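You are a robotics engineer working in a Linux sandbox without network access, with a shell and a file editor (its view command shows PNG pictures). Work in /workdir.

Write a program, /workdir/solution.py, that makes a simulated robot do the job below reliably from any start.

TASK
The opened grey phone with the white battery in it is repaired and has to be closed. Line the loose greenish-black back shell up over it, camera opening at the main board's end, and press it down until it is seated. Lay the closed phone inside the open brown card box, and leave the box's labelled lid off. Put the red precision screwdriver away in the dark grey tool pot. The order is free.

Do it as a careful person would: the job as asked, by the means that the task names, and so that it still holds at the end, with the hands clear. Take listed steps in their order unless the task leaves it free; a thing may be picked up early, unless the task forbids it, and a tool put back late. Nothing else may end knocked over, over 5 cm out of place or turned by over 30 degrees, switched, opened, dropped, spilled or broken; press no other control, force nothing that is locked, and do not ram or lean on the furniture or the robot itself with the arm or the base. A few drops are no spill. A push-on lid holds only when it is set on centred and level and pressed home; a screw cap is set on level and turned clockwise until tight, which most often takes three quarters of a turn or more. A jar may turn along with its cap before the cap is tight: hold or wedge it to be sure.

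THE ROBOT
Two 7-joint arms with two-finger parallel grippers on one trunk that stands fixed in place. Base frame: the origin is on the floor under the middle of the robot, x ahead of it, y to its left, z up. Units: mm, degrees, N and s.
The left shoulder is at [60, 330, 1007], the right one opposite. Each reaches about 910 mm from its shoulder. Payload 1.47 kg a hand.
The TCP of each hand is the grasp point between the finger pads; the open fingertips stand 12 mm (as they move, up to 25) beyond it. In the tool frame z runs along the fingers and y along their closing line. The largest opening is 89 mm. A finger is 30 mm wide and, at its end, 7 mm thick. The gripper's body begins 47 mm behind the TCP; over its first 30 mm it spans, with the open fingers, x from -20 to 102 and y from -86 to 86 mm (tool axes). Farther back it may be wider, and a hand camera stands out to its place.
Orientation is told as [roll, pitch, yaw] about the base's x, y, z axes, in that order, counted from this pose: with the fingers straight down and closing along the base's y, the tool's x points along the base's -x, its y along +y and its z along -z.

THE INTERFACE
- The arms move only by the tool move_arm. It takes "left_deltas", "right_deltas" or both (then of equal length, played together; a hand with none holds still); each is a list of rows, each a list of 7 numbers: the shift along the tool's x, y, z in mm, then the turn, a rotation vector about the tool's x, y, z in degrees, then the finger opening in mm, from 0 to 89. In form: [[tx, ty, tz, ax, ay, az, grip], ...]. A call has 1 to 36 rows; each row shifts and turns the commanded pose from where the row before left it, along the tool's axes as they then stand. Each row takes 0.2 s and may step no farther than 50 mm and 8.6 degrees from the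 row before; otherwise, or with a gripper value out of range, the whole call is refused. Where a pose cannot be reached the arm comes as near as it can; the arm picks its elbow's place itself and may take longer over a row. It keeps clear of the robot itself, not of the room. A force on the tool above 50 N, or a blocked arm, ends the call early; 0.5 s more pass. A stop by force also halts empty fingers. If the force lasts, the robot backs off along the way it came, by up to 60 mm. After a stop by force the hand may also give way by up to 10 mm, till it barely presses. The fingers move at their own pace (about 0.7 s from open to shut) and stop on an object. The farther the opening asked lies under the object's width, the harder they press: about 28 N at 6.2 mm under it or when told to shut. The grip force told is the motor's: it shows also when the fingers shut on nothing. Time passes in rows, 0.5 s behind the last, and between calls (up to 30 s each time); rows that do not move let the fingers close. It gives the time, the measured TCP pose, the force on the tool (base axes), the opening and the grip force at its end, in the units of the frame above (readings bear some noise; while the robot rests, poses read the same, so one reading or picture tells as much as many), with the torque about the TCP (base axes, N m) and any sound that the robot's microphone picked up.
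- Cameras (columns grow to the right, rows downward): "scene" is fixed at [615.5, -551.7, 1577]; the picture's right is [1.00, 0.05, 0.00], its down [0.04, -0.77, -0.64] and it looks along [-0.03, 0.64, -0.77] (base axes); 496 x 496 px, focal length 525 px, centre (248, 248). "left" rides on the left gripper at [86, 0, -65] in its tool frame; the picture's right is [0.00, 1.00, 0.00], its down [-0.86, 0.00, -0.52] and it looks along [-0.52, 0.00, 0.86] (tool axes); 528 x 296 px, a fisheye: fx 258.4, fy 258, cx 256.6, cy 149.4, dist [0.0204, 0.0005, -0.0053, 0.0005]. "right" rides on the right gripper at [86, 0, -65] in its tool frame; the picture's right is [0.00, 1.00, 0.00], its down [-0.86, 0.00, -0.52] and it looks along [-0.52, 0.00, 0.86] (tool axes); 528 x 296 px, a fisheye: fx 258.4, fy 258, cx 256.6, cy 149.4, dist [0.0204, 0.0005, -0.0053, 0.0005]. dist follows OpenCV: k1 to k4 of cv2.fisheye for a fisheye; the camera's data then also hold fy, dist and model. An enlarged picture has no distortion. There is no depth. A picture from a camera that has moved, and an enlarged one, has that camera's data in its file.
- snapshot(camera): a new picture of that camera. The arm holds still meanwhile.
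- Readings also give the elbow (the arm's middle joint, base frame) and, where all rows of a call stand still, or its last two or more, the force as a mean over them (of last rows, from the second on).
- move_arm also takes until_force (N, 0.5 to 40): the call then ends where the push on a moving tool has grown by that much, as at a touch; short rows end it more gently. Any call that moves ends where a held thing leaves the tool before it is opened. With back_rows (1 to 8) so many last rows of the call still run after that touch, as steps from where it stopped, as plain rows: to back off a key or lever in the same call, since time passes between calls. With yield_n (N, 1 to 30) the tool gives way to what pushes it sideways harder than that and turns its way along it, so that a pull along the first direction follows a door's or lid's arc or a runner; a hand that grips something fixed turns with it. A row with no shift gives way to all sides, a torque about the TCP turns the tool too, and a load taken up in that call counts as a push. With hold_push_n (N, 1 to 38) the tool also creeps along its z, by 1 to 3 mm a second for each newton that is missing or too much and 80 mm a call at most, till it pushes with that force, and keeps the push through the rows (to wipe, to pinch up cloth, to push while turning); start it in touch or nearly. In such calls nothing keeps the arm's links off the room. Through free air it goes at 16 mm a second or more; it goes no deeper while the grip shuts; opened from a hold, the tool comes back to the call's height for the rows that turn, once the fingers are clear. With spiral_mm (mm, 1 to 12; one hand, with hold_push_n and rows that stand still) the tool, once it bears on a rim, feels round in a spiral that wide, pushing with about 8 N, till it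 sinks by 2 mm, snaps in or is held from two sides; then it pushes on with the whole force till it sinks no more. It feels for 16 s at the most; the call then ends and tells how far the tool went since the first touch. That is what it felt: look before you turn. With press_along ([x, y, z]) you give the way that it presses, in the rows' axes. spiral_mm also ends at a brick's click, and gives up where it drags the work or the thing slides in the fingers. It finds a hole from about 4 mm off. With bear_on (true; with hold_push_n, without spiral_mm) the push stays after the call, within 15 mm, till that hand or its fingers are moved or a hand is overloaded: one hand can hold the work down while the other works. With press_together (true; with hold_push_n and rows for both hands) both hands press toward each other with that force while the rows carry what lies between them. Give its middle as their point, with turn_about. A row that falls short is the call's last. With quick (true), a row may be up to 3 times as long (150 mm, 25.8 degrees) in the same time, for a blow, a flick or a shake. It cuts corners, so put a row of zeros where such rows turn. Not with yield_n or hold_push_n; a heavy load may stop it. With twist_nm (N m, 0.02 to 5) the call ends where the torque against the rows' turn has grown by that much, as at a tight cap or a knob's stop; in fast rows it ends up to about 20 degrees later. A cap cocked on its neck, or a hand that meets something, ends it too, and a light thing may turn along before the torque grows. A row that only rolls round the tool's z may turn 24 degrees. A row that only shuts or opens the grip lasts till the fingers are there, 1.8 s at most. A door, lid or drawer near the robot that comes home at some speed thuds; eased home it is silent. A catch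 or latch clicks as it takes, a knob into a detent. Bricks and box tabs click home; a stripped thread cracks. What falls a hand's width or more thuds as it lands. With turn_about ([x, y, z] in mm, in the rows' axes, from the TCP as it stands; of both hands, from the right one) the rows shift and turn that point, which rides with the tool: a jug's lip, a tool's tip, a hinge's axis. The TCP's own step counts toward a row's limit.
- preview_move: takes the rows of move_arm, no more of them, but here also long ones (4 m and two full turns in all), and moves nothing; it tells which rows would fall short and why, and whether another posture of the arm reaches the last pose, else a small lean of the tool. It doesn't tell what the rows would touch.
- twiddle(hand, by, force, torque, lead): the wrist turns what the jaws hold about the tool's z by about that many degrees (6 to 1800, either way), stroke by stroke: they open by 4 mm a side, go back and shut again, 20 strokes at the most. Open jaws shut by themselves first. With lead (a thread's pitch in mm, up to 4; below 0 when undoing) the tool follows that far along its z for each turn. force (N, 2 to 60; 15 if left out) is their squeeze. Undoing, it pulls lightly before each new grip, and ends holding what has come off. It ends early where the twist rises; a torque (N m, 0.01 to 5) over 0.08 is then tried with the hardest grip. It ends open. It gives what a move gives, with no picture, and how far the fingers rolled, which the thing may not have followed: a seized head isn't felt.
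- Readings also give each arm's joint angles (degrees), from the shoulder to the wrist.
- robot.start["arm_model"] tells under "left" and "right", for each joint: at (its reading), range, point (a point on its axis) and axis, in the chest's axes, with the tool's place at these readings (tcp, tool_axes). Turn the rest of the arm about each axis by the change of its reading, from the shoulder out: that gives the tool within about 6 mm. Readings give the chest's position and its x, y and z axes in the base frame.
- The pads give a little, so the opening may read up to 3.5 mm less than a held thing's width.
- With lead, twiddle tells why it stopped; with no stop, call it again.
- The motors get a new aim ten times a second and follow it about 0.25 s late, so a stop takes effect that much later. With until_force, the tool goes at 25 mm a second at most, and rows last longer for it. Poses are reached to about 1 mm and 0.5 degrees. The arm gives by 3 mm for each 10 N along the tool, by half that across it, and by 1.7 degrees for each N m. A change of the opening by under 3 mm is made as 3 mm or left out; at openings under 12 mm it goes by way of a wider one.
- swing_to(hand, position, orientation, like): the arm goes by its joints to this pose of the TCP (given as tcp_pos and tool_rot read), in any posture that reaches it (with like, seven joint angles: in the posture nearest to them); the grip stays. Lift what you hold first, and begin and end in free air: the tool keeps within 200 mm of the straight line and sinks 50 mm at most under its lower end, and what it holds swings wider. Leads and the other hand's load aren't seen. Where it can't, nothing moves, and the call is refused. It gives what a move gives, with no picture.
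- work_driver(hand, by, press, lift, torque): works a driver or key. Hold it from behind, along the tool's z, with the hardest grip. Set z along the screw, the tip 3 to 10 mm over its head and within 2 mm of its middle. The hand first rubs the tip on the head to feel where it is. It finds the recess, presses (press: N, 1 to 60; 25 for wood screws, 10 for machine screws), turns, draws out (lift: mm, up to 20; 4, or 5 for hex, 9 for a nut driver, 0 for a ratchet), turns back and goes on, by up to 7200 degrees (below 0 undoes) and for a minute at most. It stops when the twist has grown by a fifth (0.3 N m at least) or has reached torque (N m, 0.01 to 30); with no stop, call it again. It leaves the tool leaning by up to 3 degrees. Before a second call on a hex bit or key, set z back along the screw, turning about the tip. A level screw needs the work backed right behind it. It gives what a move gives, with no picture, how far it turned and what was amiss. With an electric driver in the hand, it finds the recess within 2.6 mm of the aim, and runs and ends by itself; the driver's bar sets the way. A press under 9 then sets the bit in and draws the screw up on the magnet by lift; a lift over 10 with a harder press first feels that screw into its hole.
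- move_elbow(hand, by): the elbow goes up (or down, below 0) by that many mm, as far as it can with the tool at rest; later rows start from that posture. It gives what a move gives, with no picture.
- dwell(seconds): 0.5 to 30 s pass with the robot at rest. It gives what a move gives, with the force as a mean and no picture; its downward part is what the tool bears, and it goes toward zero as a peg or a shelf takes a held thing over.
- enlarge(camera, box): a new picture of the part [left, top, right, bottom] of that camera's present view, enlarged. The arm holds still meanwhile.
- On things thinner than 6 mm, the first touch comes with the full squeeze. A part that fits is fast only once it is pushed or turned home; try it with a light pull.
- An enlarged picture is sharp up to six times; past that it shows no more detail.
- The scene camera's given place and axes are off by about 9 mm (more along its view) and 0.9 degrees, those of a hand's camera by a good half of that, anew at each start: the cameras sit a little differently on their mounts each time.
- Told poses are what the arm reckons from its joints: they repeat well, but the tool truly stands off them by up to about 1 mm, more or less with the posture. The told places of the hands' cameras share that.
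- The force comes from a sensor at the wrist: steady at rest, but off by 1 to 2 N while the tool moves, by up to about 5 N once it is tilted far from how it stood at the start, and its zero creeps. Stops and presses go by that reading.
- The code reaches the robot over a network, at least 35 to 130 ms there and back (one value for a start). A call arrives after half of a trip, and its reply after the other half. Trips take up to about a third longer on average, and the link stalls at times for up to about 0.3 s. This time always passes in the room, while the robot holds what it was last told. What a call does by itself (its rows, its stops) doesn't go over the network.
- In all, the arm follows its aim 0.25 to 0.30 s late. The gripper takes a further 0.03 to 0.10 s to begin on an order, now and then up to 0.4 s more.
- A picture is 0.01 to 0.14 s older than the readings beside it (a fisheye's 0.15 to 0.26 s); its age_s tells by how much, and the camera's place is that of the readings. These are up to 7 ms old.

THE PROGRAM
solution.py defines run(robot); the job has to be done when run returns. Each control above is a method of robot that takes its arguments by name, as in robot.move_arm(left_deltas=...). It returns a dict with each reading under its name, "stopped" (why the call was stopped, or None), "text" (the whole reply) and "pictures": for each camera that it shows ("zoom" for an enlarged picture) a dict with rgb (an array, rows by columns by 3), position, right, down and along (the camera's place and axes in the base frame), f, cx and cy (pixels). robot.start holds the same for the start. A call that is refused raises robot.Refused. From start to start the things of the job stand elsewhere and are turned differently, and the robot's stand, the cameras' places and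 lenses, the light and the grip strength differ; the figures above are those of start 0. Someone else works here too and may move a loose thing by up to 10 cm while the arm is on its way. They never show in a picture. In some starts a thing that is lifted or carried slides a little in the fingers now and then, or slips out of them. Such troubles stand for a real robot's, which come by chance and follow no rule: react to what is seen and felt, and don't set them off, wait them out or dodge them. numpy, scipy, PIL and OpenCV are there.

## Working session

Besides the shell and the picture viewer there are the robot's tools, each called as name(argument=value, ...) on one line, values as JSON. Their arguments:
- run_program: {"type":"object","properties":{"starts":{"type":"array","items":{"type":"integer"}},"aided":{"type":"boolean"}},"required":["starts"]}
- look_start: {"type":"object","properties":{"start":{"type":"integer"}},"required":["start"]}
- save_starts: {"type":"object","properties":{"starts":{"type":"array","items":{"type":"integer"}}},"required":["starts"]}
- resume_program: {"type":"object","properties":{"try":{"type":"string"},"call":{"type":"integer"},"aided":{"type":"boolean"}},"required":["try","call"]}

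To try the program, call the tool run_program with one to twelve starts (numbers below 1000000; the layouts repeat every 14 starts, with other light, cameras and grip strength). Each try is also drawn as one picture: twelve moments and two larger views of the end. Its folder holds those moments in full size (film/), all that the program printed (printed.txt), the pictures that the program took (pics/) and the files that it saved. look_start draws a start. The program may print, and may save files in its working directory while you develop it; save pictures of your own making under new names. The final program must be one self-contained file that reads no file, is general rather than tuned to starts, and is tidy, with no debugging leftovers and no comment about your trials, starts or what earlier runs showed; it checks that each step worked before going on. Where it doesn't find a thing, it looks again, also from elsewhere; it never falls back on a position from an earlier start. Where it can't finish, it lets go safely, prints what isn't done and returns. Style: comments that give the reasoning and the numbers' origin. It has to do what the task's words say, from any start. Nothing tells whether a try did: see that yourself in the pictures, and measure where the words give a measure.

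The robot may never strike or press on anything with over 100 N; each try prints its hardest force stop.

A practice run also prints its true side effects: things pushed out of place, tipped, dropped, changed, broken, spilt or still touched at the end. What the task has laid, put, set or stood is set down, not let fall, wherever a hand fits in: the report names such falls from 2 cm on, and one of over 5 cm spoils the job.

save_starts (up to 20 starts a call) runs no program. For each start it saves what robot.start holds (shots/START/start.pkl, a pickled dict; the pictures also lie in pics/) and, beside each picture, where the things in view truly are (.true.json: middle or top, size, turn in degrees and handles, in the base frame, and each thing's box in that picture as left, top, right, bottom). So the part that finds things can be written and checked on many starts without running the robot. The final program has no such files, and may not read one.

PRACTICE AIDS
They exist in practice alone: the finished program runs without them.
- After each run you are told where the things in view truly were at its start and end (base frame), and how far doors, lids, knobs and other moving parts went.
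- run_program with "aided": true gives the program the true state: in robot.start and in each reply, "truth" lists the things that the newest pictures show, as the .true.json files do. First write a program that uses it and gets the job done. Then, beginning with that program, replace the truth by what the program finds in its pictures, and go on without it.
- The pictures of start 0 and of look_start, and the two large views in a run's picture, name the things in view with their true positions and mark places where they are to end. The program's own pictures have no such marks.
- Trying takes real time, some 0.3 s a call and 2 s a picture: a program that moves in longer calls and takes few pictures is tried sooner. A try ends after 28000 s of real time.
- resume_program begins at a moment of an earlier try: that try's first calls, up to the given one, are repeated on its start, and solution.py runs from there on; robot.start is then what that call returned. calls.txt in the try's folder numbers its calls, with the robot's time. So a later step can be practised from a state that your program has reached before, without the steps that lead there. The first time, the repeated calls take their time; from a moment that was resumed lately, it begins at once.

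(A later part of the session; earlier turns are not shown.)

run_program(starts=[57,58,59,61,64,65,66,68], aided=true)

```text
start 57: the program ran to its end; ended at 323 s after 162 calls; force stops 0; side effects: none; picture: runs/023_start57/film.png
truly, at the start (base frame, mm): opened grey phone middle [815.0, -29.0, 753.0], turned -90.0 degrees; brown card job box top [671.0, 194.0, 752.0], turned 76.0 degrees; red precision screwdriver middle [644.0, -71.0, 754.0], turned 0.0 degrees; grey tool pot middle [845.0, 226.0, 790.0], turned -53.0 degrees
truly, at the end (base frame, mm): opened grey phone middle [670.0, 194.0, 757.0], turned -13.0 degrees; brown card job box top [669.0, 194.0, 752.0], turned 75.0 degrees; red precision screwdriver middle [847.0, 231.0, 796.0], turned -106.0 degrees; grey tool pot middle [845.0, 226.0, 790.0], turned -53.0 degrees; brown card job box lid middle [630.0, 500.0, 758.0], turned -90.0 degrees; blue bottle cap middle [838.0, 379.0, 1061.0], turned -50.0 degrees
truly, parts that move: grey phone power key slides from 0 (shut) to 1 (open) mm: -0 at the start, -0 to -0 on the way, -0 at the end; blue phone power key slides from 0 (shut) to 1 (open) mm: -0 at the start, -0 to -0 on the way, -0 at the end; black phone power key slides from 0 (shut) to 1 (open) mm: -0 at the start, -0 to -0 on the way, -0 at the end; clear swing hood turns from 0 (shut) to 72 (open) degrees: -0 at the start, -0 to -0 on the way, -0 at the end; watch bracelet end turns from 0 (shut) to 100 (open) degrees: -0 at the start, -0 to -0 on the way, -0 at the end
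Trouble (close the phone): the opened phone is no longer where it was seen. Done: close the phone. Trouble (lay the closed phone in the box): the right arm fell short. Done: lay the closed phone in the box. Done: put the screwdriver in the pot. | 46 pics 585 s real

start 58: the program ran to its end; ended at 260 s after 120 calls; force stops 0; side effects: none; picture: runs/023_start58/film.png
truly, at the start (base frame, mm): opened grey phone middle [815.0, -79.0, 753.0], turned -90.0 degrees; brown card job box top [534.0, -79.0, 752.0], turned -81.0 degrees; red precision screwdriver middle [644.0, -121.0, 754.0], turned 0.0 degrees; grey tool pot middle [853.0, 157.0, 790.0], turned -126.0 degrees; brown card job box middle [534.0, -79.0, 767.0], turned -81.0 degrees; blue bottle cap middle [838.0, 329.0, 1061.0], turned -50.0 degrees; black back shell middle [690.0, -220.0, 754.0], turned -90.0 degrees
truly, at the end (base frame, mm): opened grey phone middle [534.0, -78.0, 757.0], turned 9.0 degrees; brown card job box top [534.0, -81.0, 752.0], turned -81.0 degrees; red precision screwdriver middle [852.0, 155.0, 796.0], turned 152.0 degrees; grey tool pot middle [854.0, 156.0, 790.0], turned -126.0 degrees; brown card job box lid middle [630.0, 450.0, 758.0], turned -90.0 degrees; blue bottle cap middle [838.0, 329.0, 1061.0], turned -50.0 degrees
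truly, parts that move: grey phone power key slides from 0 (shut) to 1 (open) mm: -0 at the start, -0 to -0 on the way, -0 at the end; black phone power key slides from 0 (shut) to 1 (open) mm: -0 at the start, -0 to -0 on the way, -0 at the end; blue phone power key slides from 0 (shut) to 1 (open) mm: -0 at the start, -0 to -0 on the way, -0 at the end; watch bracelet end turns from 0 (shut) to 100 (open) degrees: -0 at the start, -0 to -0 on the way, -0 at the end; clear swing hood turns from 0 (shut) to 72 (open) degrees: -0 at the start, -0 to -0 on the way, -0 at the end
Done: close the phone. Done: lay the closed phone in the box. Trouble (put the screwdriver in the pot): the screwdriver is no longer where it was seen. Done: put the screwdriver in the pot. | 39 pics 485 s real

start 59: the program ran to its end; ended at 411 s after 186 calls; force stops 0; side effects: none; picture: runs/023_start59/film.png
truly, at the start (base frame, mm): opened grey phone middle [765.0, -79.0, 753.0], turned -90.0 degrees; brown card job box top [609.0, 73.0, 752.0], turned -136.0 degrees; red precision screwdriver middle [594.0, -121.0, 754.0], turned 0.0 degrees; grey tool pot middle [869.0, 178.0, 790.0], turned 83.0 degrees; brown card job box middle [609.0, 73.0, 767.0], turned -136.0 degrees
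truly, at the end (base frame, mm): opened grey phone middle [608.0, 74.0, 757.0], turned -46.0 degrees; brown card job box top [608.0, 73.0, 752.0], turned -136.0 degrees; red precision screwdriver middle [868.0, 171.0, 796.0], turned -134.0 degrees; grey tool pot middle [870.0, 178.0, 790.0], turned 83.0 degrees; brown card job box lid middle [580.0, 450.0, 758.0], turned -90.0 degrees; blue bottle cap middle [788.0, 329.0, 1061.0], turned -50.0 degrees; large water bottle middle [788.0, 329.0, 907.0], turned -50.0 degrees
truly, parts that move: grey phone power key slides from 0 (shut) to 1 (open) mm: -0 at the start, -0 to -0 on the way, -0 at the end; black phone power key slides from 0 (shut) to 1 (open) mm: -0 at the start, -0 to -0 on the way, -0 at the end; blue phone power key slides from 0 (shut) to 1 (open) mm: -0 at the start, -0 to -0 on the way, -0 at the end; watch bracelet end turns from 0 (shut) to 100 (open) degrees: -0 at the start, -0 to -0 on the way, -0 at the end; clear swing hood turns from 0 (shut) to 72 (open) degrees: -0 at the start, -0 to -0 on the way, -0 at the end
Trouble (close the phone): the back shell is no longer where it was seen. Done: close the phone. Trouble (lay the closed phone in the box): the box is no longer where it was seen. Done: lay the closed phone in the box. Trouble (put the screwdriver in the pot): the screwdriver is no longer where it was seen. Trouble (put the screwdriver in the pot): the screwdriver doesn't go down into the pot. Done: put the screwdriver in the pot. | 51 pics 714 s real

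start 61: the program ran to its end; ended at 215 s after 111 calls; force stops 0; side effects: none; picture: runs/023_start61/film.png
truly, at the start (base frame, mm): opened grey phone middle [765.0, -79.0, 753.0], turned -90.0 degrees; brown card job box top [565.0, 93.0, 752.0], turned -61.0 degrees; red precision screwdriver middle [594.0, -121.0, 754.0], turned 0.0 degrees; grey tool pot middle [753.0, 131.0, 790.0], turned 176.0 degrees; brown card job box middle [565.0, 93.0, 767.0], turned -61.0 degrees
truly, at the end (base frame, mm): opened grey phone middle [563.0, 99.0, 757.0], turned 29.0 degrees; brown card job box top [566.0, 93.0, 752.0], turned -61.0 degrees; red precision screwdriver middle [758.0, 124.0, 796.0], turned -61.0 degrees; grey tool pot middle [754.0, 132.0, 790.0], turned 176.0 degrees; brown card job box lid middle [580.0, 450.0, 758.0], turned -90.0 degrees; blue bottle cap middle [788.0, 329.0, 1061.0], turned -50.0 degrees; large water bottle middle [788.0, 329.0, 907.0], turned -50.0 degrees
truly, parts that move: grey phone power key slides from 0 (shut) to 1 (open) mm: -0 at the start, -0 to -0 on the way, -0 at the end; black phone power key slides from 0 (shut) to 1 (open) mm: -0 at the start, -0 to -0 on the way, -0 at the end; blue phone power key slides from 0 (shut) to 1 (open) mm: -0 at the start, -0 to -0 on the way, -0 at the end; watch bracelet end turns from 0 (shut) to 100 (open) degrees: -0 at the start, -0 to -0 on the way, -0 at the end; clear swing hood turns from 0 (shut) to 72 (open) degrees: -0 at the start, -0 to -0 on the way, -0 at the end
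Done: close the phone. Done: lay the closed phone in the box. Done: put the screwdriver in the pot. | 37 pics 423 s real

start 64: the program ran to its end; ended at 362 s after 181 calls; force stops 0; side effects: none; picture: runs/023_start64/film.png
truly, at the start (base frame, mm): opened grey phone middle [765.0, -79.0, 753.0], turned -90.0 degrees; brown card job box top [548.0, 266.0, 752.0], turned 1.0 degrees; red precision screwdriver middle [594.0, -121.0, 754.0], turned 0.0 degrees; grey tool pot middle [905.0, 324.0, 790.0], turned -13.0 degrees; brown card job box middle [548.0, 266.0, 767.0], turned 1.0 degrees; blue bottle cap middle [788.0, 329.0, 1061.0], turned -50.0 degrees; brown card job box lid middle [580.0, 450.0, 758.0], turned -90.0 degrees; large water bottle middle [788.0, 329.0, 907.0], turned -50.0 degrees
truly, at the end (base frame, mm): opened grey phone middle [550.0, 266.0, 757.0], turned -89.0 degrees; brown card job box top [547.0, 267.0, 752.0], turned 1.0 degrees; red precision screwdriver middle [923.0, 310.0, 802.0], turned -2.0 degrees; grey tool pot middle [907.0, 319.0, 790.0], turned -12.0 degrees; brown card job box lid middle [580.0, 450.0, 758.0], turned -90.0 degrees; blue bottle cap middle [788.0, 329.0, 1061.0], turned -50.0 degrees; loudspeaker module middle [487.0, 245.0, 758.0], turned -89.0 degrees; white phone battery middle [537.0, 265.0, 759.0], turned -89.0 degrees; black back shell middle [550.0, 266.0, 759.0], turned -89.0 degrees; brown card job box middle [547.0, 267.0, 767.0], turned 1.0 degrees; large water bottle middle [788.0, 329.0, 907.0], turned -50.0 degrees
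truly, parts that move: grey phone power key slides from 0 (shut) to 1 (open) mm: -0 at the start, -0 to -0 on the way, -0 at the end; blue phone power key slides from 0 (shut) to 1 (open) mm: -0 at the start, -0 to -0 on the way, -0 at the end; black phone power key slides from 0 (shut) to 1 (open) mm: -0 at the start, -0 to -0 on the way, -0 at the end; watch bracelet end turns from 0 (shut) to 100 (open) degrees: -0 at the start, -0 to -0 on the way, -0 at the end; clear swing hood turns from 0 (shut) to 72 (open) degrees: -0 at the start, -0 to -0 on the way, -0 at the end
Trouble (close the phone): the fingers shut to 73.2 mm, not on the back shell. Trouble (close the phone): the fingers shut to 72.8 mm, not on the back shell. Trouble (close the phone): the fingers shut to 72.8 mm, not on the back shell. Trouble (close the phone): the fingers shut to 73.2 mm, not on the back shell. Trouble (close the phone): the back shell is no longer where it was seen. Done: close the phone. Done: lay the closed phone in the box. Done: put the screwdriver in the pot. | 53 pics 615 s real

start 65: the program ran to its end; ended at 200 s after 63 calls; force stops 0; side effects: none; picture: runs/023_start65/film.png
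truly, at the start (base frame, mm): opened grey phone middle [815.0, -79.0, 753.0], turned -90.0 degrees; brown card job box top [685.0, 171.0, 752.0], turned 78.0 degrees; red precision screwdriver middle [644.0, -121.0, 754.0], turned 0.0 degrees; grey tool pot middle [918.0, 175.0, 790.0], turned -92.0 degrees; blue bottle cap middle [838.0, 329.0, 1061.0], turned -50.0 degrees; brown card job box middle [685.0, 171.0, 767.0], turned 78.0 degrees
truly, at the end (base frame, mm): opened grey phone middle [815.0, -79.0, 753.0], turned -90.0 degrees; brown card job box top [685.0, 171.0, 752.0], turned 78.0 degrees; red precision screwdriver middle [705.0, -119.0, 754.0], turned -99.0 degrees; grey tool pot middle [918.0, 175.0, 790.0], turned -92.0 degrees; brown card job box lid middle [630.0, 450.0, 758.0], turned -90.0 degrees; blue bottle cap middle [837.0, 329.0, 1061.0], turned -51.0 degrees
truly, parts that move: black phone power key slides from 0 (shut) to 1 (open) mm: -0 at the start, -0 to -0 on the way, -0 at the end; blue phone power key slides from 0 (shut) to 1 (open) mm: -0 at the start, -0 to -0 on the way, -0 at the end; watch bracelet end turns from 0 (shut) to 100 (open) degrees: -0 at the start, -0 to -0 on the way, -0 at the end; clear swing hood turns from 0 (shut) to 72 (open) degrees: -0 at the start, -0 to -0 on the way, -0 at the end
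Trouble (close the phone): no hand can bring the back shell to its place. Trouble (close the phone): no hand can bring the back shell to its place. Trouble (close the phone): no hand can bring the back shell to its place. Trouble (close the phone): no hand can bring the back shell to its place. Trouble (close the phone): no hand can bring the back shell to its place. Trouble (close the phone): no hand can bring the back shell to its place. Trouble (close the phone): no hand can bring the back shell to its place. Trouble (close the phone): no hand can bring the back shell to its place. Trouble (put the screwdriver in the pot): the screwdriver is no longer where it was seen. Trouble (put the screwdriver in the pot): the left arm fell short. Trouble (put the screwdriver in the pot): no hand can bring the screwdriver to its place. Trouble (put the screwdriver in the pot): no hand can bring the screwdriver to its place. Trouble (put the screwdriver in the pot): no hand can bring the screwdriver to its place. Trouble (put the screwdriver in the pot): no hand can bring the screwdriver to its place. Trouble (put the screwdriver in the pot): no hand can bring the screwdriver to its place. Trouble (put the screwdriver in the pot): no hand can bring the screwdriver to its place. Not done: close the phone. Not done: lay the closed phone in the box. Not done: put the screwdriver in the pot. | 19 pics 402 s real

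start 66: the program ran to its end; ended at 232 s after 124 calls; force stops 0; side effects: none; picture: runs/023_start66/film.png
truly, at the start (base frame, mm): opened grey phone middle [765.0, -79.0, 753.0], turned -90.0 degrees; brown card job box top [635.0, 72.0, 752.0], turned 41.0 degrees; red precision screwdriver middle [594.0, -121.0, 754.0], turned 0.0 degrees; grey tool pot middle [903.0, 297.0, 790.0], turned 76.0 degrees
truly, at the end (base frame, mm): opened grey phone middle [636.0, 76.0, 757.0], turned -48.0 degrees; brown card job box top [634.0, 73.0, 752.0], turned 41.0 degrees; red precision screwdriver middle [594.0, -121.0, 754.0], turned 0.0 degrees; grey tool pot middle [903.0, 297.0, 790.0], turned 76.0 degrees; brown card job box lid middle [580.0, 450.0, 758.0], turned -90.0 degrees; blue bottle cap middle [788.0, 329.0, 1061.0], turned -50.0 degrees; large water bottle middle [788.0, 329.0, 907.0], turned -50.0 degrees
truly, parts that move: blue phone power key slides from 0 (shut) to 1 (open) mm: -0 at the start, -0 to -0 on the way, -0 at the end; grey phone power key slides from 0 (shut) to 1 (open) mm: -0 at the start, -0 to -0 on the way, -0 at the end; black phone power key slides from 0 (shut) to 1 (open) mm: -0 at the start, -0 to -0 on the way, -0 at the end; watch bracelet end turns from 0 (shut) to 100 (open) degrees: -0 at the start, -0 to -0 on the way, -0 at the end
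Trouble (close the phone): the opened phone is no longer where it was seen. Done: close the phone. Done: lay the closed phone in the box. Trouble (put the screwdriver in the pot): no hand can bring the screwdriver to its place. Trouble (put the screwdriver in the pot): no hand can bring the screwdriver to its place. Trouble (put the screwdriver in the pot): no hand can bring the screwdriver to its place. Trouble (put the screwdriver in the pot): no hand can bring the screwdriver to its place. Trouble (put the screwdriver in the pot): no hand can bring the screwdriver to its place. Trouble (put the screwdriver in the pot): no hand can bring the screwdriver to its place. Trouble (put the screwdriver in the pot): no hand can bring the screwdriver to its place. Trouble (put the screwdriver in the pot): no hand can bring the screwdriver to its place. Not done: put the screwdriver in the pot. | 39 pics 441 s real

start 68: the program ran to its end; ended at 331 s after 159 calls; force stops 0; side effects: none; picture: runs/023_start68/film.png
truly, at the start (base frame, mm): opened grey phone middle [715.0, -79.0, 753.0], turned -90.0 degrees; brown card job box top [495.0, 34.0, 752.0], turned 17.0 degrees; red precision screwdriver middle [544.0, -121.0, 754.0], turned 0.0 degrees; grey tool pot middle [697.0, 138.0, 790.0], turned -108.0 degrees; black back shell middle [590.0, -220.0, 754.0], turned -90.0 degrees; brown card job box middle [495.0, 34.0, 767.0], turned 17.0 degrees; loudspeaker module middle [651.0, -99.0, 755.0], turned -90.0 degrees; white phone battery middle [701.0, -79.0, 755.0], turned -90.0 degrees; blue bottle cap middle [738.0, 329.0, 1061.0], turned -50.0 degrees; short side strap middle [722.0, -409.0, 757.0]
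truly, at the end (base frame, mm): opened grey phone middle [498.0, 36.0, 757.0], turned -73.0 degrees; brown card job box top [494.0, 35.0, 752.0], turned 17.0 degrees; red precision screwdriver middle [694.0, 145.0, 796.0], turned 150.0 degrees; grey tool pot middle [698.0, 139.0, 790.0], turned -108.0 degrees; blue bottle cap middle [738.0, 329.0, 1061.0], turned -50.0 degrees; brown card job box lid middle [530.0, 450.0, 758.0], turned -90.0 degrees; large water bottle middle [738.0, 329.0, 907.0], turned -50.0 degrees
truly, parts that move: clear swing hood turns from 0 (shut) to 72 (open) degrees: -0 at the start, -0 to -0 on the way, -0 at the end; grey phone power key slides from 0 (shut) to 1 (open) mm: -0 at the start, -0 to -0 on the way, -0 at the end; black phone power key slides from 0 (shut) to 1 (open) mm: -0 at the start, -0 to -0 on the way, -0 at the end; blue phone power key slides from 0 (shut) to 1 (open) mm: -0 at the start, -0 to -0 on the way, -0 at the end; watch bracelet end turns from 0 (shut) to 100 (open) degrees: -0 at the start, -0 to -0 on the way, -0 at the end
Trouble (close the phone): the opened phone is no longer where it was seen. Done: close the phone. Done: lay the closed phone in the box. Trouble (put the screwdriver in the pot): the pot is no longer where it was seen. Done: put the screwdriver in the pot. | 47 pics 596 s real
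```

```bash
cd /workdir && echo "== 64"; sed -n '/MOVED/,/Done: close/p' runs/023_start64/log.txt | grep -v -e joints -e travel | cut -c1-150 | head -24; echo "== 59"; sed -n '/Done: lay/,$p' runs/023_start59/log.txt | cut -c1-150 | grep -B16 "go down"; echo "== 57"; grep -B9 "fell short" runs/023_start57/log.txt | cut -c1-150; echo "== 65"; grep -e MOVED runs/023_start65/log.txt;  grep -B8 -A3 "fell short" runs/023_start65/log.txt | cut -c1-150; echo == 44; grep -B8 "picked False" runs/022_start44/log.txt | cut -c1-150
```

```text
== 64
36 MOVED opened phone -59 -0 y11
36 MOVED back shell 67 31 y-23
36 PICK back shell right
57  v5 judge back shell 0.15 c0.59 ring 0.00/0.00 (706.1 -187.5 750.9 y-22.4 t0)  T[640, -220, 754] y-90.0 t0 z[750.0, 757.0]
57  v5 judge back shell 0.12 c0.61 ring 0.00/0.00 (696.3 -191.8 751.4 y-23.6 t0)  T[640, -220, 754] y-90.0 t0 z[750.0, 757.0]
57  v5 judge back shell 0.14 c0.59 ring 0.00/0.00 (699.5 -184.8 751.0 y-22.5 t0)  T[640, -220, 754] y-90.0 t0 z[750.0, 757.0]
57  v5 judge back shell 0.14 c0.56 ring 0.00/0.00 (702.0 -178.6 751.2 y-22.5 t0)  T[640, -220, 754] y-90.0 t0 z[750.0, 757.0]
57  v5 judge back shell 0.10 c0.60 ring 0.00/0.00 (703.6 -193.2 750.8 y-22.8 t0)  T[640, -220, 754] y-90.0 t0 z[750.0, 757.0]
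57  v5 judge back shell 0.15 c0.59 ring 0.00/0.00 (706.1 -187.5 750.9 y-22.4 t0)  T[640, -220, 754] y-90.0 t0 z[750.0, 757.0]
57  v5 judge back shell 0.12 c0.56 ring 0.00/0.00 (708.4 -181.7 751.3 y-24.2 t0)  T[640, -220, 754] y-90.0 t0 z[750.0, 757.0]
57  v5 judge back shell 0.14 c0.54 ring 0.00/0.00 (708.3 -195.8 750.5 y-23.5 t0)  T[640, -220, 754] y-90.0 t0 z[750.0, 757.0]
57  v5 judge back shell 0.15 c0.58 ring 0.00/0.00 (711.0 -190.5 750.5 y-23.8 t0)  T[640, -220, 754] y-90.0 t0 z[750.0, 757.0]
57  v5 judge back shell 0.14 c0.55 ring 0.00/0.00 (716.4 -184.8 751.5 y-23.6 t0)  T[640, -220, 754] y-90.0 t0 z[750.0, 757.0]
57  v6 find back shell 0.84 c0.39 ring 0.00/0.00 (764.3 -81.4 750.9 y-0.4 t0)  T[640, -220, 754] y-90.0 t0 z[750.0, 757.0]
57 picked False
57 PICK back shell right
59  v7 judge back shell 0.49 c0.33 ring 0.02/0.00 (766.2 -78.2 744.7 y0.6 t0)  T[640, -220, 754] y-90.0 t0 z[750.0, 757.0]
59  v7 judge back shell 0.33 c0.36 ring 0.00/0.00 (756.4 -86.3 751.0 y-2.4 t0)  T[640, -220, 754] y-90.0 t0 z[750.0, 757.0]
59  v7 judge back shell 0.47 c0.33 ring 0.01/0.00 (756.1 -79.3 744.7 y-0.5 t0)  T[640, -220, 754] y-90.0 t0 z[750.0, 757.0]
59  v7 judge back shell 0.41 c0.45 ring 0.02/0.00 (756.1 -75.0 750.1 y-1.4 t0)  T[640, -220, 754] y-90.0 t0 z[750.0, 757.0]
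59  v7 judge back shell 0.45 c0.44 ring 0.00/0.00 (764.2 -86.6 751.1 y-2.0 t0)  T[640, -220, 754] y-90.0 t0 z[750.0, 757.0]
59  v7 judge back shell 0.49 c0.33 ring 0.02/0.00 (766.2 -78.2 744.7 y0.6 t0)  T[640, -220, 754] y-90.0 t0 z[750.0, 757.0]
59  v7 judge back shell 0.59 c0.51 ring 0.06/0.00 (764.7 -75.2 750.2 y-1.3 t0)  T[640, -220, 754] y-90.0 t0 z[750.0, 757.0]
59  v7 judge back shell 0.14 c0.40 ring 0.00/0.00 (771.2 -88.3 750.7 y-0.1 t0)  T[640, -220, 754] y-90.0 t0 z[750.0, 757.0]
== 59
286  v41 judge pot 0.04 c0.44 (798.8 136.6 750.3 y-11.2 t0)  T[869, 178, 790] y83.0 t0 z[750.0, 830.0]
286  v41 judge pot 0.05 c0.48 (799.5 144.1 750.2 y-11.2 t0)  T[869, 178, 790] y83.0 t0 z[750.0, 830.0]
286  v41 judge pot 0.08 c0.42 (805.5 127.4 750.9 y-11.2 t0)  T[869, 178, 790] y83.0 t0 z[750.0, 830.0]
286  v41 judge pot 0.06 c0.48 (806.5 135.1 750.4 y-11.2 t0)  T[869, 178, 790] y83.0 t0 z[750.0, 830.0]
286  v41 judge pot 0.12 c0.61 (809.5 143.7 751.0 y-11.2 t0)  T[869, 178, 790] y83.0 t0 z[750.0, 830.0]
286  v41 judge pot 0.09 c0.46 (811.4 127.2 750.4 y-11.2 t0)  T[869, 178, 790] y83.0 t0 z[750.0, 830.0]
286  v41 judge pot 0.13 c0.58 (815.5 135.0 751.2 y-11.2 t0)  T[869, 178, 790] y83.0 t0 z[750.0, 830.0]
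286  v41 judge pot 0.14 c0.64 (813.1 140.0 750.2 y-11.2 t0)  T[869, 178, 790] y83.0 t0 z[750.0, 830.0]
286  v42 find pot 0.68 c0.99 (868.5 179.2 749.2 y0.0 t0)  T[869, 178, 790] y83.0 t0 z[750.0, 830.0]
286  #134 travel r [771.  90. 938. -51.  70. 104.] n 16 m 15 top 947 overbox 0
292    joints [-130.  -56.  143.   74.  139.   42. -136.]
292   swing 0
292  v44 judge pot 0.93 c0.92 (867.6 177.0 750.6 y0.0 t0)  T[869, 178, 790] y83.0 t0 z[750.0, 830.0]
292  #137 travel r [826. 158. 938. -51.  70. 104.] n 4 m -6 top 938 overbox 0
294    joints [-142.  -86.  134.   21.  129.   28. -104.]
302   #141 touch off [-8.  -6.4 42.2  0.1 -0.1 -0.1] z 885.0 NO TOUCH
Trouble (put the screwdriver in the pot): the screwdriver doesn't go down into the pot.
== 57
193  #100 travel r [642.  82. 840.   1.  20.  76.] n 2 m 11 top 840 
195  v30 hold 0.91 d [ 0.1  0.  -0. ] [-0.   0.1  0. ] (645.9 100.9 812.7 y76.1 t12)  T[647, 99, 820] y-14.0 t10 z[802.0, 837.0]
195  v30 judge box 0.98 c0.70 (670.5 193.6 750.0 y75.9 t0)  T[671, 194, 767] y76.0 t0 z[750.0, 784.0]
195  #102 travel r [667. 179. 840.   1.  21.  76.] n 4 m -6 top 841 
199  v31 hold 0.83 d [-1.  -0.   0.2] [ 0.7 -1.   0.1] (669.6 193.8 790.8 y75.8 t11)  T[670, 194, 797] y-14.0 t10 z[780.0, 815.0]
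199  v31 fit box 0.92 (671.3 195.9 748.1 y75.9 t0)  T[671, 194, 767] y76.0 t0 z[750.0, 784.0]
205   #107 touch off [-3.5 -3.4 -2.4 -0.4  0.6 -0. ] z 794.0 stopped
205  v32 hold 0.80 d [ 2.6 -0.2 -0.7] [-0.1 -1.   0.1] (669.8 198.6 764.9 y75.9 t10)  T[670, 196, 773] y-14.0 t10 z[756.0, 790.0]
205  v32 fit box 0.86 (670.5 194.8 747.3 y75.8 t0)  T[670, 194, 767] y76.0 t0 z[750.0, 784.0]
Trouble (lay the closed phone in the box): the right arm fell short.
== 65
34 MOVED opened phone 79 10 y-8
34 MOVED back shell -57 -6 y-10
56 MOVED screwdriver 95 12 y-19
56 MOVED pot 51 -19 y2
168  v18 judge pot 0.34 c0.60 (1040.4 119.4 749.1 y0.0 t0)  T[918, 175, 790] y-92.0 t0 z[750.0, 830.0]
168  v18 judge pot 0.26 c0.68 (1040.8 126.0 750.7 y0.0 t0)  T[918, 175, 790] y-92.0 t0 z[750.0, 830.0]
168  v18 judge pot 0.39 c0.72 (1048.8 112.3 750.7 y0.0 t0)  T[918, 175, 790] y-92.0 t0 z[750.0, 830.0]
168  v18 judge pot 0.40 c0.74 (1050.8 117.0 750.4 y0.0 t0)  T[918, 175, 790] y-92.0 t0 z[750.0, 830.0]
168  v18 judge pot 0.30 c0.62 (1049.5 126.5 748.9 y0.0 t0)  T[918, 175, 790] y-92.0 t0 z[750.0, 830.0]
168  v19 find pot 0.73 c0.67 (1155.6 169.9 749.7 y0.0 t0)  T[918, 175, 790] y-92.0 t0 z[750.0, 830.0]
168  #54 travel l [1030.  211.  938.   51.   70.  -80.] n 5 m -74 top 938 overbox 0
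171    joints [ -2.  91.  72.  23.  -9.  11. -82.]
Trouble (put the screwdriver in the pot): the left arm fell short.
172  #56 travel l [ 656. -115.  804.   -0.  -22. -186.] n 56 m -24 top 938 overbox 12
190   #60 touch off [-0.4 -0.5 -0.4 -0.1  0.2 -0. ] z 778.4 stopped
193  #62 travel l [ 420.  440. 1110.   -0.   15.    0.] n 28 m 15 top 1110 
== 44
235  #118 travel l [ 420.  440. 1110.   -0.   15.   -0.] n 8 m 15 top 1110 
240  #119 travel r [ 560. -160. 1100.   -0.   31.    0.] n 8 m 15 top 1108 
242  v29 find closed phone 0.59 c0.92 ring 0.03/0.00 (679.0 -78.0 768.7 y81.4 t32)  T[679, -76, 760] y-10.0 t3 z[752.0, 767.0]
242 PICK closed phone left
242  #121 travel r [ 420. -440. 1110.   -0.   15.    0.] n 8 m 15 top 1110 
247  #122 travel l [677. -17. 817.  -0.  31. -99.] n 16 m 15 top 1091 
251  v30 judge closed phone 0.07 c0.56 ring 0.00/0.00 (669.5 -65.1 750.3 y79.9 t0)  T[679, -76, 760] y-10.0 t3 z[752.0, 767.0]
251  v31 find closed phone 0.73 c0.80 ring 0.59/0.00 (676.3 -77.3 752.1 y80.7 t0)  T[679, -76, 760] y-10.0 t3 z[752.0, 767.0]
251 picked False
```

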